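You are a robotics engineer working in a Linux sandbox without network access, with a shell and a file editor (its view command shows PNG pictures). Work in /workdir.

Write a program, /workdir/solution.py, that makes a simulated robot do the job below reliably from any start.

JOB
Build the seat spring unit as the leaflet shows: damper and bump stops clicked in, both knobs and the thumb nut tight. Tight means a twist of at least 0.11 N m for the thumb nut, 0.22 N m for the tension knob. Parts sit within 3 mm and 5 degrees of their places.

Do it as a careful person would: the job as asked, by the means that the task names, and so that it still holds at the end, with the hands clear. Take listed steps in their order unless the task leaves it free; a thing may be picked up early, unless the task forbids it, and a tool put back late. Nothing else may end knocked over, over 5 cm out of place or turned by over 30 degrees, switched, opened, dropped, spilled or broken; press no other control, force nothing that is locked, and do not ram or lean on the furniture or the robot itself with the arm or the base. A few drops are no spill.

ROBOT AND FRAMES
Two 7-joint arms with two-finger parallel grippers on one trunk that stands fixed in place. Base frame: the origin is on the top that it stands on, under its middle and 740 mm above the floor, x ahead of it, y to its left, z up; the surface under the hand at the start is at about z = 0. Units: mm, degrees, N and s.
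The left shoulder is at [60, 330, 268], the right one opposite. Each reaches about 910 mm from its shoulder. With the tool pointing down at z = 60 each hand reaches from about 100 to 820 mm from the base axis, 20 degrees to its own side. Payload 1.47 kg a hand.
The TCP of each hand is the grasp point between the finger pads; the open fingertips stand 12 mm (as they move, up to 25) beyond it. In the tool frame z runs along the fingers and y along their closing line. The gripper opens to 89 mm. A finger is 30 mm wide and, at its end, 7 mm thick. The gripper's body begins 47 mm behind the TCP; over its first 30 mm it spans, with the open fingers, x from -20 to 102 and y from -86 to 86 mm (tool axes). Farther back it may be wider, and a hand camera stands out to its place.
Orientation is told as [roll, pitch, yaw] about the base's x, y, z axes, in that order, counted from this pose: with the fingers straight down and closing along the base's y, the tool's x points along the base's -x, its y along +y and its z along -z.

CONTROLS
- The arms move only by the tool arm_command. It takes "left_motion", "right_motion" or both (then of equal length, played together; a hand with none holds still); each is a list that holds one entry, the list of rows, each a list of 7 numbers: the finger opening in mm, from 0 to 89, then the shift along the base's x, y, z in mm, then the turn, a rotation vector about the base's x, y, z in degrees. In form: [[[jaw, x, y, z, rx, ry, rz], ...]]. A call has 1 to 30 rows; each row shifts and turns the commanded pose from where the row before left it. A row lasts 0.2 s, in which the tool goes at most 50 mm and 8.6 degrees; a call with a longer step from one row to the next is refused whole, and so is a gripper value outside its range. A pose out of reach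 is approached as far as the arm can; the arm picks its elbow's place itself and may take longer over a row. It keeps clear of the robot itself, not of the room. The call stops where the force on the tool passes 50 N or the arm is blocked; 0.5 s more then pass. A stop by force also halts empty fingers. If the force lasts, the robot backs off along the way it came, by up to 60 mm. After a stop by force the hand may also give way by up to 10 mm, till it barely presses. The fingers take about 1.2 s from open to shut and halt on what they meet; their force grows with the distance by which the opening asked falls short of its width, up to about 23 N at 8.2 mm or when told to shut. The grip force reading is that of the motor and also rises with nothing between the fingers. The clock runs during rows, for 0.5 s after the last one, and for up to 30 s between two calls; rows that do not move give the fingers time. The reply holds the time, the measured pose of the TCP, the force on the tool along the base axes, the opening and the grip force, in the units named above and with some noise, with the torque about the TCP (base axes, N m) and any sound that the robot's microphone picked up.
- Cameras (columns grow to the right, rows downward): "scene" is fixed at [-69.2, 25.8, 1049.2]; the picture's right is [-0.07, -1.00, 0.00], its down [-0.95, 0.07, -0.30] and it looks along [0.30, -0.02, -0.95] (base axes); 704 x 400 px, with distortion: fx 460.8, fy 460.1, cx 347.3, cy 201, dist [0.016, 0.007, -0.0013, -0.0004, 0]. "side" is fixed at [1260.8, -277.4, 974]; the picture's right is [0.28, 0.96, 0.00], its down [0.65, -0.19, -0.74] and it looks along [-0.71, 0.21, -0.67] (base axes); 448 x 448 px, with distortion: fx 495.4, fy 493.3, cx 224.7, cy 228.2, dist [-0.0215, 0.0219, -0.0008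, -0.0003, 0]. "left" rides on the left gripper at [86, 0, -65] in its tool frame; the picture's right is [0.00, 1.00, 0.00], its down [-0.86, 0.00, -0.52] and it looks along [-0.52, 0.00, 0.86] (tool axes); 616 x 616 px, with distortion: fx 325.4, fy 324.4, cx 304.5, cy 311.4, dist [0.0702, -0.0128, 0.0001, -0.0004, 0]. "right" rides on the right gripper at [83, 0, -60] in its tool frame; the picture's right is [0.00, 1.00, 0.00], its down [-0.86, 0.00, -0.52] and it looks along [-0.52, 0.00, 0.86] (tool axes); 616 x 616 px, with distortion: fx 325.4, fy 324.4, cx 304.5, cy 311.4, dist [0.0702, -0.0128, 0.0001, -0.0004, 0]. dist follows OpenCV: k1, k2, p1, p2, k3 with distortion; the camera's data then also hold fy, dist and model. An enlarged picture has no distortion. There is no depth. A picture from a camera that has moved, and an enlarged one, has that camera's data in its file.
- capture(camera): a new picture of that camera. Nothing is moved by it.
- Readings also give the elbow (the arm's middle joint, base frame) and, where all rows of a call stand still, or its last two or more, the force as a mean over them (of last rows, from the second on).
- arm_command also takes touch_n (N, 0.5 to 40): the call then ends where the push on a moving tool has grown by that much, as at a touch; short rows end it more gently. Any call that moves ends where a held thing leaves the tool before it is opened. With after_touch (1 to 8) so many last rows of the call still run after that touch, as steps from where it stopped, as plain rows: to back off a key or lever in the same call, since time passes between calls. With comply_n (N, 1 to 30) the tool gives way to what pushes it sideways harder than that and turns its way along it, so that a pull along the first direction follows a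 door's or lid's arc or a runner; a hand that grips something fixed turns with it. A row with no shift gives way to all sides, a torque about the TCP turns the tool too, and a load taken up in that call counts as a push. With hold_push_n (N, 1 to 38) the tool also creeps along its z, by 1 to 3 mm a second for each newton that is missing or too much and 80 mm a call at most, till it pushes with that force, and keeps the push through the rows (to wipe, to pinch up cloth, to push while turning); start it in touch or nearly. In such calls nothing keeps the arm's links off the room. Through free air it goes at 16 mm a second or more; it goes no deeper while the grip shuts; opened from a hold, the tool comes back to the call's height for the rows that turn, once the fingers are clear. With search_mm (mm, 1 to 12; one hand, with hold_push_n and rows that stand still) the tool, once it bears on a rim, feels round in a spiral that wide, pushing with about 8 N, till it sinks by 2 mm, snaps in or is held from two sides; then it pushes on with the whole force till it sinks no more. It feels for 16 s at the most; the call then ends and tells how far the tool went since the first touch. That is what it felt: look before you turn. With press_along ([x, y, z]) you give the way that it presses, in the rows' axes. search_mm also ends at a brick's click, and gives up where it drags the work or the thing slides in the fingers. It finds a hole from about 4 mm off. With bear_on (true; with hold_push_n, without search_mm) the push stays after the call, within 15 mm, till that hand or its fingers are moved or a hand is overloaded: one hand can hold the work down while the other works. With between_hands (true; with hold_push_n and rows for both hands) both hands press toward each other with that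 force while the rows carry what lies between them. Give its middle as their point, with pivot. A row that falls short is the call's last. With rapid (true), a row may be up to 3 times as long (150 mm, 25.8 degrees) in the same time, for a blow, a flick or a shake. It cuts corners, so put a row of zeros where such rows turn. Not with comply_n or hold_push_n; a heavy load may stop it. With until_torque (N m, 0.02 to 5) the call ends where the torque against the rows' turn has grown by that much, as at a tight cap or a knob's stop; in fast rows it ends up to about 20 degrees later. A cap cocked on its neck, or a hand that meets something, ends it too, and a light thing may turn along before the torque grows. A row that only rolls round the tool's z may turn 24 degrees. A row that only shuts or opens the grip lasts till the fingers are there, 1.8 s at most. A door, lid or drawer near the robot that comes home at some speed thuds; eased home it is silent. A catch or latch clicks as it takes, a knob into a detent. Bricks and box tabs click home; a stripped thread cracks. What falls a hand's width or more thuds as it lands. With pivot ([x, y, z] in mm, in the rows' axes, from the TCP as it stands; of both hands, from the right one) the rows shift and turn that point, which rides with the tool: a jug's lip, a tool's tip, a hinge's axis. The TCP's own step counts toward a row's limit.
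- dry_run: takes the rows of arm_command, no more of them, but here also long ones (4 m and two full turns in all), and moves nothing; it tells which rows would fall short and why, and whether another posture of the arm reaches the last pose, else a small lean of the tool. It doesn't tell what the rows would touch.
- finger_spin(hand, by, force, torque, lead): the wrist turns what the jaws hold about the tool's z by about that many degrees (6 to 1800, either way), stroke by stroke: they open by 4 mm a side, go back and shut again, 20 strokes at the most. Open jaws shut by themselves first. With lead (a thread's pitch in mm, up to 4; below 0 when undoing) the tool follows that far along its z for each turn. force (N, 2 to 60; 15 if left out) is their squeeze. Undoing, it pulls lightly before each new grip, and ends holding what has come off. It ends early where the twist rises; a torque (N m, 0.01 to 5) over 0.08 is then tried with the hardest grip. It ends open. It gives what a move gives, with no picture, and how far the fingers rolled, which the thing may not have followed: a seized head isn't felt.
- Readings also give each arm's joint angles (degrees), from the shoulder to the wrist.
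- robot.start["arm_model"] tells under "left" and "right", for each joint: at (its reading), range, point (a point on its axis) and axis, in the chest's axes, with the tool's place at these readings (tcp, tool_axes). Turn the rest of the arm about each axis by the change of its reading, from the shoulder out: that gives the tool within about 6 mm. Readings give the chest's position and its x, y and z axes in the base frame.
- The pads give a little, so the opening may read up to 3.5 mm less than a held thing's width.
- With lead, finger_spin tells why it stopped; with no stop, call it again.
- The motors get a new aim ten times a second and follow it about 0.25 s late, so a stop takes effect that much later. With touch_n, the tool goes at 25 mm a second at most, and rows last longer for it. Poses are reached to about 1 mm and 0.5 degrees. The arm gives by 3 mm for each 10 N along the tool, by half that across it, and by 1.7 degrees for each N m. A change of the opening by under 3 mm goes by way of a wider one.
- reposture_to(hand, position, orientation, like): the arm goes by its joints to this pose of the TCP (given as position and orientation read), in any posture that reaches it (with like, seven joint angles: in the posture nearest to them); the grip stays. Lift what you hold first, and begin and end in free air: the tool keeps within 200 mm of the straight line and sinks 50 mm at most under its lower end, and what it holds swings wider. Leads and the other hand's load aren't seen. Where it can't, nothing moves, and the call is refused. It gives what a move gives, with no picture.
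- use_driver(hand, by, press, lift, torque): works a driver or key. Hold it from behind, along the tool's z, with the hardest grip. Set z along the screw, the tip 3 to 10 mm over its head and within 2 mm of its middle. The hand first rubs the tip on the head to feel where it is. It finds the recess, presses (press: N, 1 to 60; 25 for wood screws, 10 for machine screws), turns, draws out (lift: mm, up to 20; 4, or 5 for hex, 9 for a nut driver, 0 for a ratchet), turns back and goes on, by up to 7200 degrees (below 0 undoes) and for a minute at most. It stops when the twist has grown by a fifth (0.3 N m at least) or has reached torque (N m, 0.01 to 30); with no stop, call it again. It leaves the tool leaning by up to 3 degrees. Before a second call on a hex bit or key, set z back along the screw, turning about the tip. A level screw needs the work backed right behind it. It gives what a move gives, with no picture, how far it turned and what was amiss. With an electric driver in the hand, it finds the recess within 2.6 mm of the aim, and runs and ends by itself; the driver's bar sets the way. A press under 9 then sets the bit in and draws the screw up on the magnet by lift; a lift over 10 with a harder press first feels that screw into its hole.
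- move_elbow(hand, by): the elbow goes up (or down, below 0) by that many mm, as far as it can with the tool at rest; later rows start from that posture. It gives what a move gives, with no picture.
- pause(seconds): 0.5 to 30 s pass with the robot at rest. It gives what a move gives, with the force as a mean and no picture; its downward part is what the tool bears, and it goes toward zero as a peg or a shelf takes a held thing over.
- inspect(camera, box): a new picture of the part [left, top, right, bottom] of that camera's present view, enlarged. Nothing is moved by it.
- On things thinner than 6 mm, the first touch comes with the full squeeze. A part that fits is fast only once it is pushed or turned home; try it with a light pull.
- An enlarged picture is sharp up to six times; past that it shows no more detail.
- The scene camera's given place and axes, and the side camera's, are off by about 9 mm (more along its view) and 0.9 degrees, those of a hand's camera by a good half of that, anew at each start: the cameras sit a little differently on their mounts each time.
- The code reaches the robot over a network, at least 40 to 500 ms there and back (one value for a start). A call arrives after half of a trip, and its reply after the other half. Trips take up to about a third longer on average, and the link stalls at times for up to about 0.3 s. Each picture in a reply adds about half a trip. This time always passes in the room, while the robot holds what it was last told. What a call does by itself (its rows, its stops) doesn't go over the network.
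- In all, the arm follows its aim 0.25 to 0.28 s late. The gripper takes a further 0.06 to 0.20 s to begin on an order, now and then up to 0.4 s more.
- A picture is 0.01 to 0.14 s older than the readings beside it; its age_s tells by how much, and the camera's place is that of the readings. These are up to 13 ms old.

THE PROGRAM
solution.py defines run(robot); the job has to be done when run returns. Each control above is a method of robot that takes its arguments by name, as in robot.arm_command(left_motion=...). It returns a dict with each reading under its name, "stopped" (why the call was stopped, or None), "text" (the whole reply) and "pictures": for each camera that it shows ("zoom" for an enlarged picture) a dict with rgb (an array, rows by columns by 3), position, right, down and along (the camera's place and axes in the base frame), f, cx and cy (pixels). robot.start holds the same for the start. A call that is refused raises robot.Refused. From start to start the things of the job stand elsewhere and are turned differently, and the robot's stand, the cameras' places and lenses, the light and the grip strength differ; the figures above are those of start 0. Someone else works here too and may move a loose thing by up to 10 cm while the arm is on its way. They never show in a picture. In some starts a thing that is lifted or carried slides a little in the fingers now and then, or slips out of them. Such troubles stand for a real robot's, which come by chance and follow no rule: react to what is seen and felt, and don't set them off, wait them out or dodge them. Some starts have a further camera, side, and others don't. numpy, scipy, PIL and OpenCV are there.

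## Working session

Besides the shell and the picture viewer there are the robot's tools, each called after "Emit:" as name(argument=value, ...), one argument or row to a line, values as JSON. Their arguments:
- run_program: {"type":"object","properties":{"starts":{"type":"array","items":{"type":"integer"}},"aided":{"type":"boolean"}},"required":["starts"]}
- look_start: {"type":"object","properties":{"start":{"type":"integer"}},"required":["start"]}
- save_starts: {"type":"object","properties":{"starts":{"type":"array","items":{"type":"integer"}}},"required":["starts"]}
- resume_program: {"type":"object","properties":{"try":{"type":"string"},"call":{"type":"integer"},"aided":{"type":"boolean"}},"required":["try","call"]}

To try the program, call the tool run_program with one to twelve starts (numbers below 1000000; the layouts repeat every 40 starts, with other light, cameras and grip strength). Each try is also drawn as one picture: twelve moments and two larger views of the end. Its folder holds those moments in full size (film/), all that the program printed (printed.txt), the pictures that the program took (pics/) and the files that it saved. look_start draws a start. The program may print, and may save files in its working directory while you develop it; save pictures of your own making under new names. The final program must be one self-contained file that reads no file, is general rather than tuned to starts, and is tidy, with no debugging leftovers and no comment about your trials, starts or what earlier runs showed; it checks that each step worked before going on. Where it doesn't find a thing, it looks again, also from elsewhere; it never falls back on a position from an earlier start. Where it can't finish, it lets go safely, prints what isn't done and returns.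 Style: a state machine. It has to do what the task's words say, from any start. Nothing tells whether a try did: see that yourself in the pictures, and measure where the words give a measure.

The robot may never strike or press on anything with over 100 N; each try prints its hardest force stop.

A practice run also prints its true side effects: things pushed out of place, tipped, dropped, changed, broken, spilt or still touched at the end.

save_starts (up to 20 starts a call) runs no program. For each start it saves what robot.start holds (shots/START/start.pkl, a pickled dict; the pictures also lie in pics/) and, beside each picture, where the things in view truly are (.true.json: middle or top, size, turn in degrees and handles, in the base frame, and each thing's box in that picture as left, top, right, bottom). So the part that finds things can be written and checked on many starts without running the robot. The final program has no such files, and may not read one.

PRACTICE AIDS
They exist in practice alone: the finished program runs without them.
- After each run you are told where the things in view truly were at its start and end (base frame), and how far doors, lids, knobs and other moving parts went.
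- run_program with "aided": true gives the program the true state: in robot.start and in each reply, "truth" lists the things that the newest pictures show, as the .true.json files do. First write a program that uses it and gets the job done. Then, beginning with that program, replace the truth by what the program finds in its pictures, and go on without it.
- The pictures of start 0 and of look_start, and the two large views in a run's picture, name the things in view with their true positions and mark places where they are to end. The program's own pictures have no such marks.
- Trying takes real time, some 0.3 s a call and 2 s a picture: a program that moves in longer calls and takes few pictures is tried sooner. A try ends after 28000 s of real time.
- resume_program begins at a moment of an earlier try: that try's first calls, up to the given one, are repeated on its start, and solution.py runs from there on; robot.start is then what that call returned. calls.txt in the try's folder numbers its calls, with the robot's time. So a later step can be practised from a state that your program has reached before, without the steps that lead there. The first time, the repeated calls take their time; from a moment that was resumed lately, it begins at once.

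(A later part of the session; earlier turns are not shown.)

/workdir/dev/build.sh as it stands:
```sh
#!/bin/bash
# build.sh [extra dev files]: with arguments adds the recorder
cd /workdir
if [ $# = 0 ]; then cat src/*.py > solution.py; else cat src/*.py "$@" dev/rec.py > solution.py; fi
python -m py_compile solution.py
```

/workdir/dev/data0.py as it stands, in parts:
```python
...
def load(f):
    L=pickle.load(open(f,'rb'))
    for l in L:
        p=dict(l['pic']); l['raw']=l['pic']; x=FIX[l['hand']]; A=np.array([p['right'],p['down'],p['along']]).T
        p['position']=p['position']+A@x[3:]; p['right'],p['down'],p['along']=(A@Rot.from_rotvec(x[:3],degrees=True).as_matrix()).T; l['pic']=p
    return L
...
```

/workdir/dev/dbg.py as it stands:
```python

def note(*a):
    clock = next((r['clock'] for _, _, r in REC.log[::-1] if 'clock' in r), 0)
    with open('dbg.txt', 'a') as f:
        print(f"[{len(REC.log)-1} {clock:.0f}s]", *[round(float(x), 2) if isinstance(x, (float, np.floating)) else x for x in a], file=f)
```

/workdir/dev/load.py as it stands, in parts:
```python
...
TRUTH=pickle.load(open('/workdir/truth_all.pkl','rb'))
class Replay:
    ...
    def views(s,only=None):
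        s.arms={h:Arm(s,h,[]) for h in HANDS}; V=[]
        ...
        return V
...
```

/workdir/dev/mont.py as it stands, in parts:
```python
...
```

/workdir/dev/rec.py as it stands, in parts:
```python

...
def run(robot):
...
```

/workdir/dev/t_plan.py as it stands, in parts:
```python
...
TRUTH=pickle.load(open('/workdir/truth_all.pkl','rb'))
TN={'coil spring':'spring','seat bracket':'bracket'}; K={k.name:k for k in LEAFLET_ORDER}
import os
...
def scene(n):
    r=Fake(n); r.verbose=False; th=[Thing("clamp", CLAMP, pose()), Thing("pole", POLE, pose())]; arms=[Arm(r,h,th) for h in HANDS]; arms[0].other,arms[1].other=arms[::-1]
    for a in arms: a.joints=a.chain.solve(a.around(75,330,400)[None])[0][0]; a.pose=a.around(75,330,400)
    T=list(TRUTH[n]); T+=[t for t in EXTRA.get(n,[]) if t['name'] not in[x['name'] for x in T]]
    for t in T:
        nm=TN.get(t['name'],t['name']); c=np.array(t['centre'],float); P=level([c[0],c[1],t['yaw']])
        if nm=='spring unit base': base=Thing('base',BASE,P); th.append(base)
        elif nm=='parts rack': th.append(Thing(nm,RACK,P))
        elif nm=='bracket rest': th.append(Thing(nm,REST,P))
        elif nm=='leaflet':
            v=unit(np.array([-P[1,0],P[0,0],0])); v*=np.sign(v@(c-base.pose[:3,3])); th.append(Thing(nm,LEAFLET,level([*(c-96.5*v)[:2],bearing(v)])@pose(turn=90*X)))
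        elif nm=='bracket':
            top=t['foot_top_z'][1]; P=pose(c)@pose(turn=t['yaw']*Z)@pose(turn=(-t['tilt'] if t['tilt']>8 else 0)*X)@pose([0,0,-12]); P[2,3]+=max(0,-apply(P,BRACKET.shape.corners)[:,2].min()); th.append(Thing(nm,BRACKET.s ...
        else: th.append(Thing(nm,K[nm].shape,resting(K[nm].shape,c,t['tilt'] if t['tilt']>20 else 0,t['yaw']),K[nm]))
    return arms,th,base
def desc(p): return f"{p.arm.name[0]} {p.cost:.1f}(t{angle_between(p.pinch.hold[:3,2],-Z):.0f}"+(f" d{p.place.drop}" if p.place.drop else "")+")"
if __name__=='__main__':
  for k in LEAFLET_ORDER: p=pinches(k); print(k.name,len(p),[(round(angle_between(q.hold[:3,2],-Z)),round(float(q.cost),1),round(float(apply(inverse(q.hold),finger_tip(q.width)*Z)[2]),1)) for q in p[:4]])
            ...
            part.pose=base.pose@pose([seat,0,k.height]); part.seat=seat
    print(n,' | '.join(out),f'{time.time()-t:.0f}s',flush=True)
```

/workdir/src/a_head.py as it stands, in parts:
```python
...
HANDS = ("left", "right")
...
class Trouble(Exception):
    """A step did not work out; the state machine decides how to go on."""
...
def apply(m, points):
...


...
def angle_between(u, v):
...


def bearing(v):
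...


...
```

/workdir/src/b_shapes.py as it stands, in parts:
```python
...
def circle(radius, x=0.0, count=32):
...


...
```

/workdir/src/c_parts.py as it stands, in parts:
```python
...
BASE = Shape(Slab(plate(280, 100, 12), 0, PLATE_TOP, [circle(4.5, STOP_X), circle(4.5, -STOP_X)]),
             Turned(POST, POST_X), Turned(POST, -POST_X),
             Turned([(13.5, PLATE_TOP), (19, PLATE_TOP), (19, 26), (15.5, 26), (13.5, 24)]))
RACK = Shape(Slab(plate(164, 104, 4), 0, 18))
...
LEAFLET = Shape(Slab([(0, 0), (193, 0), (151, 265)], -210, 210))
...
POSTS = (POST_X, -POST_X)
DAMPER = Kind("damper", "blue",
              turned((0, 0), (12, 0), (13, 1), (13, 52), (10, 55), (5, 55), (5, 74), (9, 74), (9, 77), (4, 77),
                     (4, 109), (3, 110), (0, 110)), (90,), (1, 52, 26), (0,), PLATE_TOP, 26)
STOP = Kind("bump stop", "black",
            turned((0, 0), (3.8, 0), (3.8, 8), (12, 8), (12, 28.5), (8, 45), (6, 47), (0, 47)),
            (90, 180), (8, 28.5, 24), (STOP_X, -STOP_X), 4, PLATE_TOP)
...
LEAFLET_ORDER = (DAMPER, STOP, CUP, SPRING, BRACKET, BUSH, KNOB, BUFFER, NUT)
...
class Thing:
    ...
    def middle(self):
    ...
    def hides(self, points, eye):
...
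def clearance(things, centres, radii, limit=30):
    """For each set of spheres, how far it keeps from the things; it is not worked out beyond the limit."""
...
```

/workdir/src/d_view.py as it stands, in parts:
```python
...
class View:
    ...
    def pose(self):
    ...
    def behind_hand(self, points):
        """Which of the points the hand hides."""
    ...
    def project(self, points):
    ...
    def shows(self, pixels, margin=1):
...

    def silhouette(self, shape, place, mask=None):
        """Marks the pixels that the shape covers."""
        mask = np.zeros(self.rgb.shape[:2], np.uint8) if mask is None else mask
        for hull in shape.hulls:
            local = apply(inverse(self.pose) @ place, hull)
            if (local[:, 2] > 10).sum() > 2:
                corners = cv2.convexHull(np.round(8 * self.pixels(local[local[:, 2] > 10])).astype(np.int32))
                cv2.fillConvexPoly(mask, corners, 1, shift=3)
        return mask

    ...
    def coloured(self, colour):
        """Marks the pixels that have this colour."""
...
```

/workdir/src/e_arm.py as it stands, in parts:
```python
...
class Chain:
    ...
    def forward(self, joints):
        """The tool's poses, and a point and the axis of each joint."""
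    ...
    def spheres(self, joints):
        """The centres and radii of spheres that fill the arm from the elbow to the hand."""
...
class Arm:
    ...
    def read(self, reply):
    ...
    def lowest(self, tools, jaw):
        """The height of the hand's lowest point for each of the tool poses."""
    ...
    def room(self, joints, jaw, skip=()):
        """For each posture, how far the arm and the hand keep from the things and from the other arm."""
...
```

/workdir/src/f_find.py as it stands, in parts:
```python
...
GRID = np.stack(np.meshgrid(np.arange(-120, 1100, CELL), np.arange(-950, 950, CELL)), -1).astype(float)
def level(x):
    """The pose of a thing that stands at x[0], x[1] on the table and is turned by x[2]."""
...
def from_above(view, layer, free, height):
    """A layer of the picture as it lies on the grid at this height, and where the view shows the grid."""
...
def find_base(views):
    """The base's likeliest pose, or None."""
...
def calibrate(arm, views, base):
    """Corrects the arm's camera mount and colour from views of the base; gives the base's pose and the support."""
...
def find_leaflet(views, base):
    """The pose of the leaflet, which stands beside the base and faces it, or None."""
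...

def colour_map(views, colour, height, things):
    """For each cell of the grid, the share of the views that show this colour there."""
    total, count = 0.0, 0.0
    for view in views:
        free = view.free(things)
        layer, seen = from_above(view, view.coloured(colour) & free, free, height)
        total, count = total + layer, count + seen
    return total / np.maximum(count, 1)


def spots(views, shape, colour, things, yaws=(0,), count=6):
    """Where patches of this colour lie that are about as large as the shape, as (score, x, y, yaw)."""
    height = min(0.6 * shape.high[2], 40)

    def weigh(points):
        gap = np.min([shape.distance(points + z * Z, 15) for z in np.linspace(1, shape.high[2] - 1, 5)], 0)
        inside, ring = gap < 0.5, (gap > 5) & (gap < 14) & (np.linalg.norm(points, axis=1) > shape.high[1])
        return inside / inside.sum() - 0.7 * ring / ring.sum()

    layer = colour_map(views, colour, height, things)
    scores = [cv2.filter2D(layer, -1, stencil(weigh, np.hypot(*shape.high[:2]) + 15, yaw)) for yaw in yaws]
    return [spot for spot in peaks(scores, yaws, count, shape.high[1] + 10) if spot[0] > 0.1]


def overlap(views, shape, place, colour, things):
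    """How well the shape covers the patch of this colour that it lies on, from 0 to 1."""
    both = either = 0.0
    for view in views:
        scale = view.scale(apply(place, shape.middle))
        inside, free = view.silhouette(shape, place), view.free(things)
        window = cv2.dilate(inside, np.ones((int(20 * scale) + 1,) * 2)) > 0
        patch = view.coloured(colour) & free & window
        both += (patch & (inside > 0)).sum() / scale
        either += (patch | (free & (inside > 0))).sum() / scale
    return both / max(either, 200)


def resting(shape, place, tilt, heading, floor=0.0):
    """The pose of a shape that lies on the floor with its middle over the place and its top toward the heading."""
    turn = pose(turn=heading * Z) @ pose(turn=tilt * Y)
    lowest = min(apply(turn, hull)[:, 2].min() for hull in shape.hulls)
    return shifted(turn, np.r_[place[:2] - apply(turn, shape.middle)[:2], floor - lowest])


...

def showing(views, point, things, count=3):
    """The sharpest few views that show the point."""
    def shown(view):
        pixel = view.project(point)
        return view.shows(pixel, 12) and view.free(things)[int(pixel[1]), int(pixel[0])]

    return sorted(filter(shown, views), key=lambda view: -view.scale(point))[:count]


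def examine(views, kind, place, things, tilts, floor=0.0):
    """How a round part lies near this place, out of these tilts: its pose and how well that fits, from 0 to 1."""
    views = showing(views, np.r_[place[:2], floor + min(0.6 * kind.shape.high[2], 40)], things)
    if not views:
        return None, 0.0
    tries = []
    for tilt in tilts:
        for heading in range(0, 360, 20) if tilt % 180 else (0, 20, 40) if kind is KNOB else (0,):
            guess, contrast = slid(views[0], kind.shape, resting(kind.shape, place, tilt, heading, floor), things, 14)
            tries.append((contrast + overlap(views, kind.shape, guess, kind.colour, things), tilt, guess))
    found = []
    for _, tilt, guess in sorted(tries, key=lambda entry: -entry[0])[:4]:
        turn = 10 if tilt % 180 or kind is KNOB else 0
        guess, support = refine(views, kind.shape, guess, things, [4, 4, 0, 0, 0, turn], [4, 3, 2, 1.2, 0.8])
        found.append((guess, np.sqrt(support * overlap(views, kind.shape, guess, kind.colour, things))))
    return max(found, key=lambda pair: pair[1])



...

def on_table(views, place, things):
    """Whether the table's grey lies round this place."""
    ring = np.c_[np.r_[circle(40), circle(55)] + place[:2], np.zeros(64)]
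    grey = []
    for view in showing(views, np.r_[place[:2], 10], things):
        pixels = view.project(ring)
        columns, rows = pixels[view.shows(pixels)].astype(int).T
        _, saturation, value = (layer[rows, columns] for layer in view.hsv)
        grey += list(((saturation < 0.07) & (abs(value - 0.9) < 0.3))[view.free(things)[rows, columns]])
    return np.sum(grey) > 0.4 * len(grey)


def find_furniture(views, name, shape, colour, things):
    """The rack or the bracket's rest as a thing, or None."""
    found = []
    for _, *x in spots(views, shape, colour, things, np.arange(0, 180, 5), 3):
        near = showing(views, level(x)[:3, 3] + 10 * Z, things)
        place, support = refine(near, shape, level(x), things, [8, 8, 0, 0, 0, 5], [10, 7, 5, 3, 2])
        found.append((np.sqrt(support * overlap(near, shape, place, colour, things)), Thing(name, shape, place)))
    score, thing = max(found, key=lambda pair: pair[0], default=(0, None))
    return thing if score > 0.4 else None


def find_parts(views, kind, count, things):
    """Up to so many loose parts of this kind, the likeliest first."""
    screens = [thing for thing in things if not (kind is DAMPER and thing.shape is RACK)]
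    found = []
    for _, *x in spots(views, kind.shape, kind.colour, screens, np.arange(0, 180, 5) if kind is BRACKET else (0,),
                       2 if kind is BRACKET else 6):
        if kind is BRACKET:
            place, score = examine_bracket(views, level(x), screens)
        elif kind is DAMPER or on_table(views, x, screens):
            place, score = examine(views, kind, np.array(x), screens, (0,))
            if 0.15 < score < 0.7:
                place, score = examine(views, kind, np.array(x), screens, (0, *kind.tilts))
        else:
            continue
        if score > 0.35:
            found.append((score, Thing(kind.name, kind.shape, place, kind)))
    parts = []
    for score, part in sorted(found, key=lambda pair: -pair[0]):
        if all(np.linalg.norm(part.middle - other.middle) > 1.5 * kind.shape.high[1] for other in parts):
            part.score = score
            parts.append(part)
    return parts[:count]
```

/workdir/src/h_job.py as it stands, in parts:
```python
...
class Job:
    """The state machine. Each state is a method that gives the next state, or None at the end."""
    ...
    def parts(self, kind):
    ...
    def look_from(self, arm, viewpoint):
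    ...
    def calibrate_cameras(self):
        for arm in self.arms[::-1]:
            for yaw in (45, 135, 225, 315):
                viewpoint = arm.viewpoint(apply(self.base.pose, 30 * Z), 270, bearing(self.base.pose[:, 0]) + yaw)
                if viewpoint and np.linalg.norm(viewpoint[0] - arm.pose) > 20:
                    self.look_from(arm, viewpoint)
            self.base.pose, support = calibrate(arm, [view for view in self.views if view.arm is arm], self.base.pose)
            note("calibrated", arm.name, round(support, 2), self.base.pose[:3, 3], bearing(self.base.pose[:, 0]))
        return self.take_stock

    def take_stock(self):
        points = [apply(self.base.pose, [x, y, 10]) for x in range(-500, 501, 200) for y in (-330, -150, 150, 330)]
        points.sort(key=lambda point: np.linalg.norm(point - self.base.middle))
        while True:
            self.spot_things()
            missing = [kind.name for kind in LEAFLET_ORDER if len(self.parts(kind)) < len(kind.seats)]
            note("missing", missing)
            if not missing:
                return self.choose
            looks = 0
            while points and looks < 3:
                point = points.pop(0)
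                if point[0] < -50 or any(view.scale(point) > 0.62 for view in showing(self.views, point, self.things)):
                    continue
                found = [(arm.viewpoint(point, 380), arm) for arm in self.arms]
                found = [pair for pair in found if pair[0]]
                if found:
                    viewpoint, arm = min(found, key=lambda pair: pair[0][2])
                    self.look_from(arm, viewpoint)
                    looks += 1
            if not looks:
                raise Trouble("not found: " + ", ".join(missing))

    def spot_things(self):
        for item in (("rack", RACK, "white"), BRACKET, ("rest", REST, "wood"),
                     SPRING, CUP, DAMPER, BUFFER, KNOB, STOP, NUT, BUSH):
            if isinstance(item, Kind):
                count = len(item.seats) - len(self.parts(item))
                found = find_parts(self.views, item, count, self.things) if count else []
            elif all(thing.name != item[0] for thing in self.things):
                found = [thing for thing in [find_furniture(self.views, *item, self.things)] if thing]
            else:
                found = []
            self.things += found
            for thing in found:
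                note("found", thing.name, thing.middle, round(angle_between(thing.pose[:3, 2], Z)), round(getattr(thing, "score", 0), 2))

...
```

View /workdir/pics/m.png

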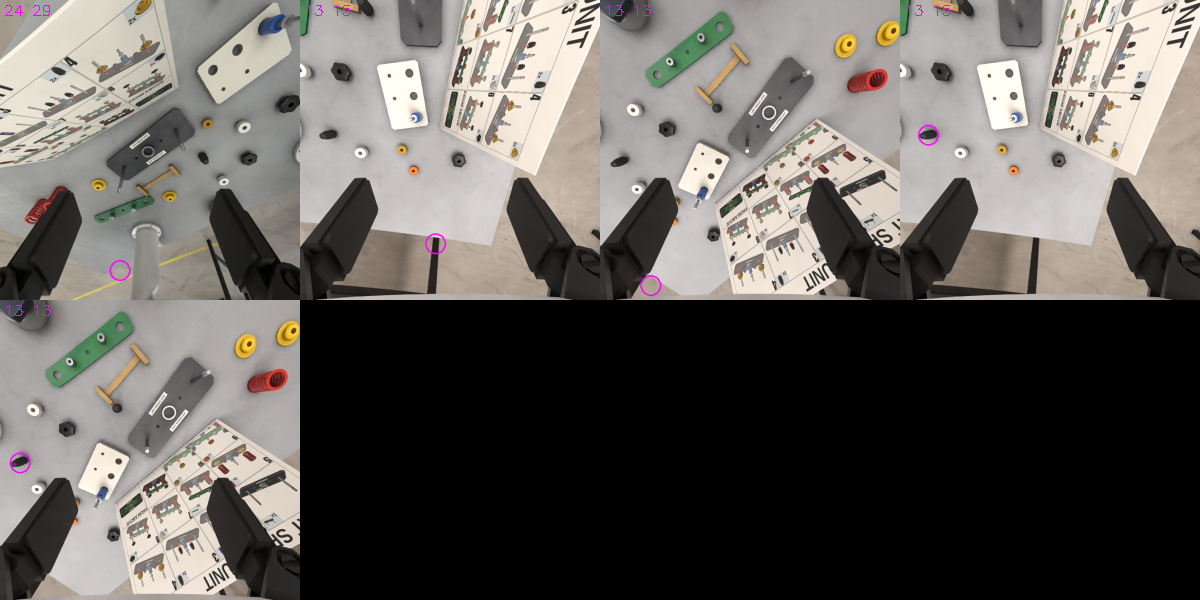

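```bash
cd /workdir; export OMP_NUM_THREADS=1; python - <<'E'
def sub(p,a,b,n=1):
    s=open(p).read(); assert a in s,(p,a); open(p,'w').write(s.replace(a,b))
def cut(p,a,b,new):
    s=open(p).read(); i=s.index(a); j=s.index(b,i) if b else len(s); open(p,'w').write(s[:i]+new+s[j:])
sub('src/d_view.py','''    def silhouette(self''','''    def worth(self, points):
        """Pixels per mm of the table at these points, in the way in which it is foreshortened."""
        sight = self.eye - points
        return self.focal[0] * sight[..., 2] / (sight ** 2).sum(-1)

    def sees(self, points, things):
        """Which of the points lie in the picture and are hidden neither by the hand nor by one of the things."""
        seen = self.shows(self.project(points), 12) & ~self.behind_hand(points)
        for thing in things:
            seen[seen] = ~thing.hides(points[seen], self.eye)
        return seen

    def silhouette(self''')
f='src/f_find.py'
cut(f,'def colour_map','def spots','''def colour_map(views, colour, height, things):
    """For each cell of the grid, how much the views show this colour there; steep, close views count most."""
    total, count = 0.0, 0.0
    for view in views:
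        free, weight = view.free(things), view.worth(np.dstack([GRID, 0 * GRID[..., 0]])) ** 5
        layer, seen = from_above(view, view.coloured(colour) & free, free, height)
        total, count = total + weight * layer, count + weight * seen
    return total / np.maximum(count, 0.3 ** 5)


''')
sub(f,"height = min(0.6 * shape.high[2], 40)\n","height = shape.high[2] if colour == \"white\" else min(0.6 * shape.high[2], 40)\n")
cut(f,'def overlap','def resting','''def overlap(views, shape, place, colour, things):
    """How well the shape covers the patch of this colour that it lies on, from 0 to 1."""
    both = bare = beside = 0.0
    points = apply(place, shape.spheres[::3, :3])
    for view in views:
        scale = view.scale(apply(place, shape.middle))
        inside, patch = view.silhouette(shape, place), view.coloured(colour)
        around = (cv2.dilate(inside, np.ones((int(20 * scale) + 1,) * 2)) > inside) & view.free(things)
        front = [thing for thing in things if thing.shape is not RACK and thing.hides(points, view.eye).any()]
        inside = (inside > 0) & view.free(front)
        both += (inside & patch).sum() / scale ** 2
        bare += (inside & ~patch).sum() / scale ** 2
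        beside += (around & patch).sum() / scale ** 2
    share = 0.4 if colour == "white" else 0.6 if shape is DAMPER.shape else 1  # of the thing that shows its colour
    return both / (max(both, share * (both + bare), 200) + beside)


''')
cut(f,'def showing','def examine(','''def showing(views, point, things, count=3):
    """The best few views that show the point."""
    ranked = sorted(views, key=lambda view: -view.worth(point))
    return list(itertools.islice((view for view in ranked if view.sees(point[None], things)[0]), count))


''')
sub(f,"floor + min(0.6 * kind.shape.high[2], 40)], things)","floor + min(0.8 * kind.shape.high[2], 50)], things)")
sub(f,"found.append((guess, np.sqrt(support * overlap(views, kind.shape, guess, kind.colour, things))))",
"found.append((guess, np.sqrt(support * overlap(views, kind.shape, guess, kind.colour, things)) - 0.07 * (tilt > 0)))")
sub(f,"for _, tilt, guess in sorted(tries, key=lambda entry: -entry[0])[:4]:","for _, tilt, guess in sorted(tries, key=lambda entry: -entry[0] - (entry[1] == 0))[:6]:")
cut(f,'def on_table','def find_furniture','''def off_table(views, place, things):
    """Whether the views show the floor round this place rather than the table's grey."""
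    ring = np.c_[np.r_[circle(40), circle(55)] + place[:2], np.zeros(64)]
    grey, floor, seen = 0, 0, 0
    for view in showing(views, np.r_[place[:2], 10], things):
        columns, rows = view.project(ring)[view.sees(ring, things)].astype(int).T
        _, saturation, value = (layer[rows, columns] for layer in view.hsv)
        grey += ((saturation < 0.07) & (abs(value - 0.9) < 0.35)).sum()
        floor += ((saturation > 0.08) & (saturation < 0.3) & (value > 0.4)).sum()
        seen += len(rows)
    return grey < 0.4 * seen or floor > 0.3 * seen


''')
sub(f,"elif kind is DAMPER or on_table(views, x, screens):","elif kind is DAMPER or not off_table(views, x, things):")
sub(f,"near = showing(views, level(x)[:3, 3] + 10 * Z, things)","near = showing(views, level(x)[:3, 3] + 20 * Z, things)")
j='src/h_job.py'
sub(j,'''            for yaw in (45, 135, 225, 315):
                viewpoint = arm.viewpoint(apply(self.base.pose, 30 * Z), 270, bearing(self.base.pose[:, 0]) + yaw)
''','''            for yaw, along in zip((45, 135, 225, 315), 2 * POSTS):
                point = apply(self.base.pose, [along, 0, 30])
                viewpoint = arm.viewpoint(point, 290, bearing(self.base.pose[:, 0]) + yaw)
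''')
cut(j,'    def take_stock','    def spot_things','''    def scan(self, reach):
        """Takes views of what has not yet been seen well of the table, so far round the base."""
        points = np.c_[GRID[::25, ::25].reshape(-1, 2), np.full(GRID[::25, ::25, 0].size, 15)]
        points = points[(np.linalg.norm(points - self.base.middle, axis=1) < reach) & (points[:, 0] > 20)]
        points = points[clearance(self.things, points[:, None], np.zeros(1)) > 15]
        while True:
            for view in self.views:
                points = points[~(view.sees(points, self.things) & (view.worth(points) > 0.5))]
            points = points[[not off_table(self.views, point, self.things) for point in points]]
            if not len(points):
                return
            near = np.linalg.norm(points - points[:, None], axis=2) < 200
            group = near[near.sum(1).argmax()]
            aim = min(points[group], key=lambda point: np.linalg.norm(point - points[group].mean(0)))
            points = points[np.linalg.norm(points - aim, axis=1) > 110]
            found = [(viewpoint, arm) for arm in self.arms for viewpoint in [arm.viewpoint(aim, 380)] if viewpoint]
            if found:
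                viewpoint, arm = min(found, key=lambda pair: pair[0][2])
                self.look_from(arm, viewpoint)

    def take_stock(self):
        for reach in (480, 700):
            self.scan(reach)
            self.spot_things()
            missing = [kind.name for kind in LEAFLET_ORDER if len(self.parts(kind)) < len(kind.seats)]
            note("missing", missing, len(self.views))
            if not missing:
                return self.choose
        raise Trouble("not found: " + ", ".join(missing))

''')
E
cat > dev/t_parts.py <<'E'
import sys; sys.path.insert(0,'dev')
from load import *
TN={'spring':'coil spring','bracket':'seat bracket','rack':'parts rack','rest':'bracket rest'}
def note(*a): pass
def world(R,upto=None):
    V=R.views(); J=Job(R); 
    first=next((v.i for v in V if v.focal[0]>340),1e9) if upto is None else upto
    V=[v for v in V if v.i<first]
    for v in V: v.arm=J.arms[HANDS.index(v.arm.name)]
    f=R.d+'/cache.pkl'
    if not os.path.exists(f):
        base=find_base(V[:4])
        for a in J.arms: base,s=calibrate(a,[v for v in V[:4] if v.arm is a],base)
        L=find_leaflet(V[:4],base)
        for a in J.arms: base,s=calibrate(a,[v for v in V if v.arm is a][:6],base)
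        pickle.dump((base,L,[(a.mount,a.white) for a in J.arms]),open(f,'wb'))
    base,L,M=pickle.load(open(f,'rb'))
    for a,m in zip(J.arms,M): a.mount,a.white=m
    J.base=Thing('base',BASE,base); J.things+=[J.base,Thing('leaflet',LEAFLET,L)]; J.views=V
    return J
if __name__=='__main__':
  for n in sys.argv[1:]:
    R=Replay(n); J=world(R); T=TRUTH[R.layout]; t=time.time(); k=len(J.things); J.spot_things(); out=[]
    for p in J.things[k:]:
        d=min([(np.linalg.norm(p.middle[:2]-q['centre'][:2]),q['tilt']) for q in T if q['name']==TN.get(p.name,p.name)] or [(-1,0)]); tl=angle_between(p.pose[:3,2],Z)
        out.append(f"{p.name.split()[-1]} {getattr(p,'score',0):.2f} d{d[0]:.0f}"+(f' TILT{tl:.0f}/{d[1]:.0f}' if abs(tl-d[1])>8 else ''))
    print(n,len(out),' | '.join(out),f'{time.time()-t:.0f}s')
E
(python dev/t_parts.py 008_start30 008_start24 & python dev/t_parts.py 008_start13 008_start8; wait)
```

```text
Traceback (most recent call last):
  File "/workdir/dev/t_parts.py", line 23, in <module>
    R=Replay(n); J=world(R); T=TRUTH[R.layout]; t=time.time(); k=len(J.things); J.spot_things(); out=[]
                                                                                ~~~~~~~~~~~~~^^
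  File "/workdir/src/h_job.py", line 111, in spot_things
    note("found", thing.name, thing.middle, round(angle_between(thing.pose[:3, 2], Z)), round(getattr(thing, "score", 0), 2))
    ^^^^
NameError: name 'note' is not defined. Did you mean: 'None'?
Traceback (most recent call last):
  File "/workdir/dev/t_parts.py", line 23, in <module>
    R=Replay(n); J=world(R); T=TRUTH[R.layout]; t=time.time(); k=len(J.things); J.spot_things(); out=[]
                                                                                ~~~~~~~~~~~~~^^
  File "/workdir/src/h_job.py", line 111, in spot_things
    note("found", thing.name, thing.middle, round(angle_between(thing.pose[:3, 2], Z)), round(getattr(thing, "score", 0), 2))
    ^^^^
NameError: name 'note' is not defined. Did you mean: 'None'?
```

```bash
cd /workdir; export OMP_NUM_THREADS=1; echo "def note(*a): pass" >> dev/load.py; (python dev/t_parts.py 008_start30 008_start24 & python dev/t_parts.py 008_start13 008_start8; wait)
```

```text
008_start13 16 rack 0.00 d1 | bracket 0.89 d1 | rest 0.00 d-1 | spring 0.89 d1 | spring 0.81 d2 | cup 0.88 d2 | cup 0.85 d1 | damper 0.71 d1 | buffer 0.74 d3 | knob 0.67 d1 | knob 0.67 d1 | stop 0.83 d1 | stop 0.69 d2 | nut 0.74 d2 | bush 0.79 d3 | bush 0.71 d1 31s
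008_start8 16 rack 0.00 d-1 | bracket 0.72 d1 | rest 0.00 d1 | spring 0.77 d2 | spring 0.61 d5 | cup 0.74 d2 | cup 0.72 d2 | damper 0.64 d2 | buffer 0.68 d1 | knob 0.59 d0 | knob 0.57 d2 | stop 0.69 d2 | stop 0.67 d1 | nut 0.83 d0 | bush 0.75 d0 | bush 0.73 d2 50s
008_start30 16 rack 0.00 d-1 | bracket 0.83 d1 | rest 0.00 d-1 | spring 0.73 d1 | spring 0.65 d2 | cup 0.77 d1 | cup 0.74 d1 | damper 0.66 d1 | buffer 0.70 d1 | knob 0.64 d1 | knob 0.62 d1 | stop 0.68 d1 | stop 0.64 d1 | nut 0.64 d1 | bush 0.72 d0 | bush 0.68 d1 46s
008_start24 16 rack 0.00 d0 | bracket 0.86 d1 | rest 0.00 d-1 | spring 0.86 d1 | spring 0.86 d0 | cup 0.95 d0 | cup 0.88 d1 | damper 0.71 d0 | buffer 0.81 d1 | knob 0.68 d1 | knob 0.64 d1 | stop 0.82 d0 | stop 0.80 d0 | nut 0.82 d0 | bush 0.78 d1 | bush 0.76 d1 34s
```

```bash
cd /workdir; dev/build.sh dev/dbg.py
```

```text
(no output)
```

Emit:
run_program(
  starts=[8,24],
  aided=true,
)

```text
start 8: the program ran to its end; ended at 118 s after 50 calls; force stops 0; side effects: none; picture: runs/009_start8/film.png
truly, at the start (base frame, mm): spring unit base middle [380.0, 50.0, 64.0], turned -90.0 degrees; seat bracket middle [165.0, -113.0, 12.0], turned 89.0 degrees; rubber buffer middle [672.0, -219.0, 6.0], turned 84.0 degrees; spring cup middle [382.0, 453.0, 10.0], turned 55.0 degrees; coil spring middle [332.0, 261.0, 36.0], turned 90.0 degrees; guide bush middle [416.0, -149.0, 14.0], turned 84.0 degrees; spring cup middle [432.0, 340.0, 10.0], turned 63.0 degrees; coil spring middle [151.0, 99.0, 36.0], turned 152.0 degrees; guide bush middle [240.0, -140.0, 14.0], turned -21.0 degrees; damper middle [452.0, -326.0, 55.0], turned -89.0 degrees; thumb nut middle [306.0, -160.0, 9.0], turned -18.0 degrees; bump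 stop middle [556.0, -176.0, 24.0], turned -50.0 degrees; tension knob middle [250.0, -237.0, 12.0], turned 59.0 degrees; bump stop middle [522.0, -422.0, 24.0], turned 88.0 degrees; tension knob middle [236.0, -370.0, 12.0], turned -155.0 degrees; bracket rest middle [250.0, 50.0, 6.0], turned -90.0 degrees
truly, at the end (base frame, mm): spring unit base middle [380.0, 50.0, 64.0], turned -90.0 degrees; seat bracket middle [165.0, -113.0, 12.0], turned 89.0 degrees; rubber buffer middle [672.0, -219.0, 6.0], turned 84.0 degrees; spring cup middle [382.0, 453.0, 10.0], turned 55.0 degrees; coil spring middle [332.0, 261.0, 36.0], turned 90.0 degrees; guide bush middle [416.0, -149.0, 14.0], turned 84.0 degrees; spring cup middle [432.0, 340.0, 10.0], turned 63.0 degrees; coil spring middle [151.0, 99.0, 36.0], turned 152.0 degrees; guide bush middle [240.0, -140.0, 14.0], turned -21.0 degrees; damper middle [452.0, -326.0, 55.0], turned -89.0 degrees; thumb nut middle [306.0, -160.0, 9.0], turned -18.0 degrees; bump stop middle [556.0, -176.0, 24.0], turned -50.0 degrees; tension knob middle [250.0, -237.0, 12.0], turned 59.0 degrees; bump stop middle [522.0, -422.0, 24.0], turned 88.0 degrees; tension knob middle [236.0, -370.0, 12.0], turned -155.0 degrees
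CRASH Trouble('no free way for the right arm')
calls 51 real 132 cpu 18 began 04:13:44

start 24: the program ran to its end; ended at 208 s after 87 calls; force stops 0; side effects: none; picture: runs/009_start24/film.png
truly, at the start (base frame, mm): spring unit base middle [380.0, 50.0, 64.0], turned -90.0 degrees; seat bracket middle [229.0, 305.0, 12.0], turned 78.0 degrees; rubber buffer middle [416.0, -398.0, 6.0], turned -13.0 degrees; spring cup middle [171.0, 122.0, 10.0], turned 145.0 degrees; coil spring middle [443.0, 395.0, 36.0], turned -76.0 degrees; guide bush middle [133.0, -64.0, 14.0], turned -48.0 degrees; spring cup middle [378.0, 275.0, 10.0], turned 102.0 degrees; coil spring middle [449.0, 493.0, 36.0], turned -103.0 degrees; guide bush middle [273.0, -191.0, 14.0], turned -40.0 degrees; damper middle [446.0, -305.0, 55.0], turned -90.0 degrees; thumb nut middle [338.0, -125.0, 9.0], turned -154.0 degrees; bump stop middle [254.0, -62.0, 24.0], turned -51.0 degrees; tension knob middle [158.0, -162.0, 12.0], turned -59.0 degrees; bump stop middle [557.0, -266.0, 24.0], turned 28.0 degrees; tension knob middle [257.0, -297.0, 12.0], turned -31.0 degrees; parts rack middle [420.0, -250.0, 9.0], turned -90.0 degrees
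truly, at the end (base frame, mm): spring unit base middle [380.0, 50.0, 64.0], turned -90.0 degrees; seat bracket middle [229.0, 305.0, 12.0], turned 78.0 degrees; spring cup middle [171.0, 122.0, 10.0], turned 145.0 degrees; coil spring middle [443.0, 395.0, 36.0], turned -76.0 degrees; guide bush middle [133.0, -64.0, 14.0], turned -48.0 degrees; spring cup middle [378.0, 275.0, 10.0], turned 102.0 degrees; coil spring middle [449.0, 493.0, 36.0], turned -103.0 degrees; guide bush middle [273.0, -191.0, 14.0], turned -40.0 degrees; damper middle [380.0, 50.0, 67.0], turned 15.0 degrees; thumb nut middle [338.0, -125.0, 9.0], turned -154.0 degrees; bump stop middle [304.0, 36.0, 15.0], turned 132.0 degrees; tension knob middle [158.0, -162.0, 12.0], turned -59.0 degrees; bump stop middle [557.0, -266.0, 24.0], turned 28.0 degrees; tension knob middle [257.0, -297.0, 12.0], turned -31.0 degrees; bracket rest middle [258.0, 107.0, 6.0], turned -92.0 degrees; leaflet middle [595.0, 71.0, 133.0], turned -100.0 degrees
CRASH Trouble('the right arm was stopped: stopped (right hand): the held thing left the tool; the commande
calls 88 real 253 cpu 45 began 04:13:44
```

```bash
cd /workdir; grep -v found runs/009_start24/dbg.txt | cut -c1-520 | head -30; head -3 runs/009_start8/dbg.txt; tail -12 runs/009_start8/dbg.txt | cut -c1-150
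cat > dev/log.py <<'E'
import sys,pickle,glob,numpy as np
np.set_printoptions(precision=1,suppress=True,linewidth=200)
d=sorted(glob.glob(f'/workdir/runs/{sys.argv[1]}'))[-1]; L=pickle.load(open(d+'/log.pkl','rb')); a,b=int(sys.argv[2]),int(sys.argv[3]); txt=len(sys.argv)>4
for i in range(a,min(b+1,len(L))):
    n,k,r=L[i]; h=k.get('hand') or k.get('camera') or ('left' if 'left_motion' in k else 'right'); m=k.get(h+'_motion')
    o={x:y for x,y in k.items() if x not in('hand','camera','like','position','orientation','box') and 'motion' not in x}
    s=f"{i} {n} {h[0]} {o or ''}"
    if m: m=np.array(m[0]); s+=f" {len(m)}r jaw{m[-1,0]:.0f} {m[:,1:].sum(0)}"
    if 'clock' in r and h+'_position' in r: s+=f" -> t{r['clock']:.0f} {np.array(r[h+'_position'])} {np.array(r[h+'_orientation'])} w{r[h+'_width']} F{np.array(r[h+'_ft_force'])}"
    if r.get('stopped'): s+=' STOP '+r['stopped'][:110]
    if 'refused' in r: s+=' REFUSED '+r['refused'][:200]
    if txt: s+='\n     '+r.get('text','')[:int(sys.argv[4])]
    print(s)
E
python dev/log.py 009_start24 76 88
```

```text
[25 54s] calibrated right 0.93 [379.9  50.1   0. ] 90.02
[37 79s] calibrated left 0.86 [380.1  49.9   0. ] 90.0
[54 107s] missing [] 17
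[54 107s] plan damper right 0 1.8 lean 0 drop 0
[59 143s] seen [ 445.6 -305.8   -0. ] [-0.5 -0.4 -0. ] 0 0.83
[63 152s] gripped 26.0 [-0.4  0.6  0.6]
[67 157s] base [-0.1 -0.1 -0. ] 0.04 0.89
[68 157s] held [-0.9 -0.3  0.6 -0.2 -0.  -0. ] 0.97 26.0
[70 162s] over [ 0.5  0.6 18.3]
[71 164s] down [-0.1 -0.7  0.3] [ 3.3  0.  -3.8] stopped in row 2 (right hand): the force on the tool changed by as much as was asked; the commanded pose now lies on the row's line, as far along as the tool got
[72 178s] pushed [-0.3 -0.  -3.8] [-0.1 -0.5  0.6] clock: 178.4
left_position: [145.7, 648.0, 400.5]
left_orientation: [0.0, 0.0, 165.1]
left_ft_force: [-0.9, -0.2, 1.1]
left_mean force: [0.02, 0.06, 0.0]
left_torque: [0.0, 0.0, 0.0]
left_width: 88.9
left_finger_force: 0.0
left_joint angles: [-71.0, -26.8, -2.8, 113.9, -1.2, 92.9, -88.5]
left_elbow: [27.9, 249.8, 549.6]
right_position: [380.7, 49.8, 75.4]
right_orientation: [0.3, -1.1, 165.1]
righ
[75 182s] check [ 0.   0.5 -0.6] 0.93
[75 182s] plan bump stop right 48 0.8 lean 0 drop 0
[79 190s] seen [253.6 -62.2  -0. ] [-0.1 -0.7 -0. ] 0 0.8
[83 199s] gripped 23.8 [ 0.5  0.1 -0.7]
[87 208s] Traceback (most recent call last):
  File "solution.py", line 1558, in run
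    try: _run(rec)
[25 58s] calibrated right 0.92 [380.2  49.9   0. ] 89.91
[37 86s] calibrated left 0.77 [380.4  49.7   0. ] 90.16
[50 118s] Traceback (most recent call last):
  File "solution.py", line 1394, in scan
    self.look_from(arm, viewpoint)
    ~~~~~~~~~~~~~~^^^^^^^^^^^^^^^^
  File "solution.py", line 1343, in look_from
    arm.swing(*viewpoint[:2])
    ~~~~~~~~~^^^^^^^^^^^^^^^^
  File "solution.py", line 772, in swing
    hops = self.route(joints)
  File "solution.py", line 764, in route
    raise Trouble(f"no free way for the {self.name} arm")
<run_path>.Trouble: no free way for the right arm

76 arm_command r  2r jaw36 [0. 0. 0. 0. 0. 0.] -> t185 [381.4  49.  206.8] [  0.3  -1.1 165.1] w47.4 F[ 0.4 -0.3  0. ]
77 reposture_to r  -> t187 [318.9  -1.4 166.5] [  0.1  -0.5 -97.4] w36.3 F[0.2 0.4 0.1]
78 reposture_to r  -> t190 [253.8 -61.9 118.2] [0.  0.1 0.2] w36.3 F[0.6 0.7 1.2]
79 inspect r 
80 reposture_to r  -> t192 [253.8 -62.4 118.2] [0.  0.1 0.1] w36.3 F[ 0.7 -0.3 -0.5]
81 arm_command r {'touch_n': 6} 3r jaw36 [  0.   0. -80.   0.   0.   0.] -> t197 [253.8 -63.4  38.2] [0.  0.1 0.1] w36.3 F[ 0.7 -0.2  0.3]
82 arm_command r  2r jaw36 [-0.2  1.2  0.   0.   0.   0. ] -> t198 [254.2 -61.3  38.3] [0.  0.1 0.1] w36.3 F[ 0.2  0.8 -0.7]
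83 arm_command r  2r jaw0 [0. 0. 0. 0. 0. 0.] -> t199 [254.2 -61.4  38.2] [0.  0.1 0.1] w23.8 F[ 0.5  0.1 -0.7]
84 arm_command r  3r jaw0 [ 0.  0. 80.  0.  0.  0.] -> t201 [253.1 -61.5 119.2] [0.  0.1 0.1] w23.8 F[-0.1  0.4 -1. ]
85 reposture_to r  -> t202 [254.  -61.2 170. ] [0.  0.1 0.1] w23.8 F[ 0.5  0.5 -0.6]
86 reposture_to r  -> t205 [317.9  20.8 189.7] [  -0.1    0.1 -119.8] w23.8 F[0.  0.  0.9]
87 reposture_to r  -> t208 [362.   75.9 183.5] [  0.1  -0.2 156.3] w0.1 F[-0.1  0.4  0. ] STOP stopped (right hand): the held thing left the tool; the commanded pose is now the measured one
```

```bash
cd /workdir; cat > /tmp/a.py <<'E'
import sys,pickle,glob,numpy as np
np.set_printoptions(precision=2,suppress=True,linewidth=200)
L=pickle.load(open('runs/009_start24/log.pkl','rb')); c=None; E=[]
for i,(n,k,r) in enumerate(L):
    if n=='reposture_to' and k['hand']=='right':
        c=np.array(k['position']); o=np.array(k['orientation']); 
        if i>54: print(i,'rep',c,np.array(r['right_position'])-c,np.array(r['right_orientation'])-o)
        else: E.append(np.array(r['right_position'])-c)
    elif n=='arm_command' and 'right_motion' in k and c is not None and i>54:
        c=c+np.array(k['right_motion'][0])[:,1:4].sum(0); print(i,'row',c,np.array(r['right_position'])-c,r['right_orientation'])
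print(np.mean(E,0),np.std(E,0))
print(L[72][2]['text'][400:]); print(L[72][1])
E
python /tmp/a.py
```

```text
56 row [ 145.44 -648.77  400.  ] [-0.14 -0.23 -0.4 ] [0.0, 0.1, -165.2]
57 rep [ 373.26 -552.79  273.71] [ 0.04 -0.31 -0.41] [ 0.2  -0.13 -0.05]
58 rep [ 446.17 -305.35  146.89] [-0.07 -0.35 -0.39] [ 0.  -0.1  0.1]
60 rep [ 445.62 -305.78  146.89] [-0.42 -0.02 -0.19] [ 0.  -0.1  0.1]
61 row [ 445.62 -305.78   66.89] [-0.62 -1.12  0.31] [0.1, -0.1, 60.2]
62 row [ 446.24 -304.65   66.89] [ 0.56 -1.05  0.21] [0.1, -0.1, 60.2]
63 row [ 446.24 -304.65   66.89] [ 0.56 -1.05  0.31] [0.0, -0.1, 60.2]
64 row [ 446.24 -304.65  146.89] [-0.54 -0.45  1.31] [0.0, -0.1, 60.1]
65 rep [ 445.67 -305.29  170.  ] [-0.27 -0.71 -0.1 ] [-0.06 -0.01  0.05]
66 rep [380.11  49.94 205.89] [-0.01 -0.64  0.11] [-0.3  0.  -0. ]
69 row [379.43  50.05  97.2 ] [ 0.47 -0.95 -0.3 ] [0.0, -0.3, 165.2]
70 row [378.95  51.    97.2 ] [ 0.15 -0.5   0.3 ] [0.0, -0.3, 165.2]
71 row [378.95  51.    77.2 ] [ 1.25 -1.2   2.3 ] [-0.1, -0.2, 165.1]
72 row [378.95  51.    77.2 ] [ 1.75 -1.2  -1.8 ] [0.3, -1.1, 165.1]
73 row [378.95  51.    77.2 ] [ 1.65 -1.1  -1.7 ] [0.3, -1.1, 165.1]
74 row [378.85  51.1  207.69] [ 2.75 -2.5   0.01] [0.2, -1.1, 165.1]
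76 row [378.85  51.1  207.69] [ 2.55 -2.1  -0.89] [0.3, -1.1, 165.1]
77 rep [319.01  -1.18 166.84] [-0.11 -0.22 -0.34] [-0.01  0.04  0.09]
78 rep [253.7  -61.51 118.44] [ 0.1  -0.39 -0.24] [-0.   0.1  0.2]
80 rep [253.63 -62.25 118.44] [ 0.17 -0.15 -0.24] [-0.   0.1  0.1]
81 row [253.63 -62.25  38.44] [ 0.17 -1.15 -0.24] [0.0, 0.1, 0.1]
82 row [253.47 -61.09  38.44] [ 0.73 -0.21 -0.14] [0.0, 0.1, 0.1]
83 row [253.47 -61.09  38.44] [ 0.73 -0.31 -0.24] [0.0, 0.1, 0.1]
84 row [253.47 -61.09 118.44] [-0.37 -0.41  0.76] [0.0, 0.1, 0.1]
85 rep [253.3  -61.37 170.  ] [0.7  0.17 0.  ] [ 0.03 -0.03  0.08]
86 rep [317.14  20.42 189.63] [0.76 0.38 0.07] [-0.05  0.14  0.17]
87 rep [380.02  97.88 177.44] [-18.02 -21.98   6.06] [ 0.1  -0.2  36.26]
[ 0.01 -0.57  0.13] [0.46 0.44 0.2 ]
t_ft_force: [-0.1, -0.5, 0.6]
right_mean force: [0.54, 0.04, 7.99]
right_torque: [-0.02, -0.02, -0.03]
right_width: 26.0
right_finger_force: 27.9
right_joint angles: [43.1, 18.2, 6.6, 120.8, -1.8, 41.8, 65.7]
right_elbow: [158.2, -231.3, 530.9]
right joints allow a turn about the tool's z of: [120.0, -280.0]
the right tool went since the first touch: [0.6, -0.1, -4.1]
chest position: [0.1, -0.0, 267.9]
chest axes: [[1.0, 0.0, 0.0], [0.0, 1.0, 0.0], [0.0, 0.0, 1.0]]
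stopped in row 5 (right hand): it sank and bears again, or is held from two sides; the commanded pose is now the measured one
{'right_motion': [[[0.0, 0.0, 0.0, 0.0, 0.0, 0.0, 0.0], [0.0, 0.0, 0.0, 0.0, 0.0, 0.0, 0.0], [0.0, 0.0, 0.0, 0.0, 0.0, 0.0, 0.0], [0.0, 0.0, 0.0, 0.0, 0.0, 0.0, 0.0], [0.0, 0.0, 0.0, 0.0, 0.0, 0.0, 0.0]]], 'hold_push_n': 25, 'search_mm': 4, 'press_along': [0, 0, -1]}
```

```bash
cd /workdir; export OMP_NUM_THREADS=1; cat > dev/replay.py <<'E'
"""Runs the job against a recorded log until the log ends or it departs; leaves J and the traceback's locals."""
import sys; sys.path.insert(0,'/workdir/dev')
from load import *
import load, traceback
def replay(n,verbose=False):
    R=Replay(n); J=Job(R)
    if verbose: load.note=lambda *a: print(R.i,*a)
    try: J.run()
    except Exception as e:
        F={}; tb=e.__traceback__
        while tb: F[tb.tb_frame.f_code.co_name]=tb.tb_frame.f_locals; tb=tb.tb_next
        print(R.i,repr(e)[:200]); return R,J,F
    return R,J,{}
E
cat > /tmp/a.py <<'E'
import sys; sys.path.insert(0,'dev')
from replay import *
R,J,F=replay('009_start8'); a=F['route']['self']; g=F['route']['goal']
print(np.degrees(a.joints),np.degrees(g),a.pose[:3,3],a.chain.forward(g[None])[0][0][:3,3],J.things[-1].middle)
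path=np.linspace(a.joints,g,15); print(a.room(path,89)); print(a.lowest(a.chain.forward(path)[0],89))
for t in J.things: print(t.name,a.room(path,89,[x for x in J.things if x is not t]).min())
E
python /tmp/a.py
```

```text
50 Trouble('no free way for the right arm')
[-71.2 -26.6  -2.8 113.8  -1.2  92.9 -88.7] [127.3 -55.7  -0.  151.4  -0.   84.2 -32.7] [ 144.6 -648.7  400.6] [ -68.6 -161.2  272.5] [624.4 106.  132.5]
[30.  30.  30.  30.  30.  30.  30.  30.  30.  30.  30.  -8.7 -5.5 18.5 30. ]
[387.3 380.5 373.3 365.7 357.7 349.4 340.7 331.7 322.3 312.6 302.6 292.3 281.7 270.7 259.5]
clamp 30.0
pole -8.693948741115662
arm's foot 30.0
arm's foot 30.0
base 30.0
leaflet 30.0
```

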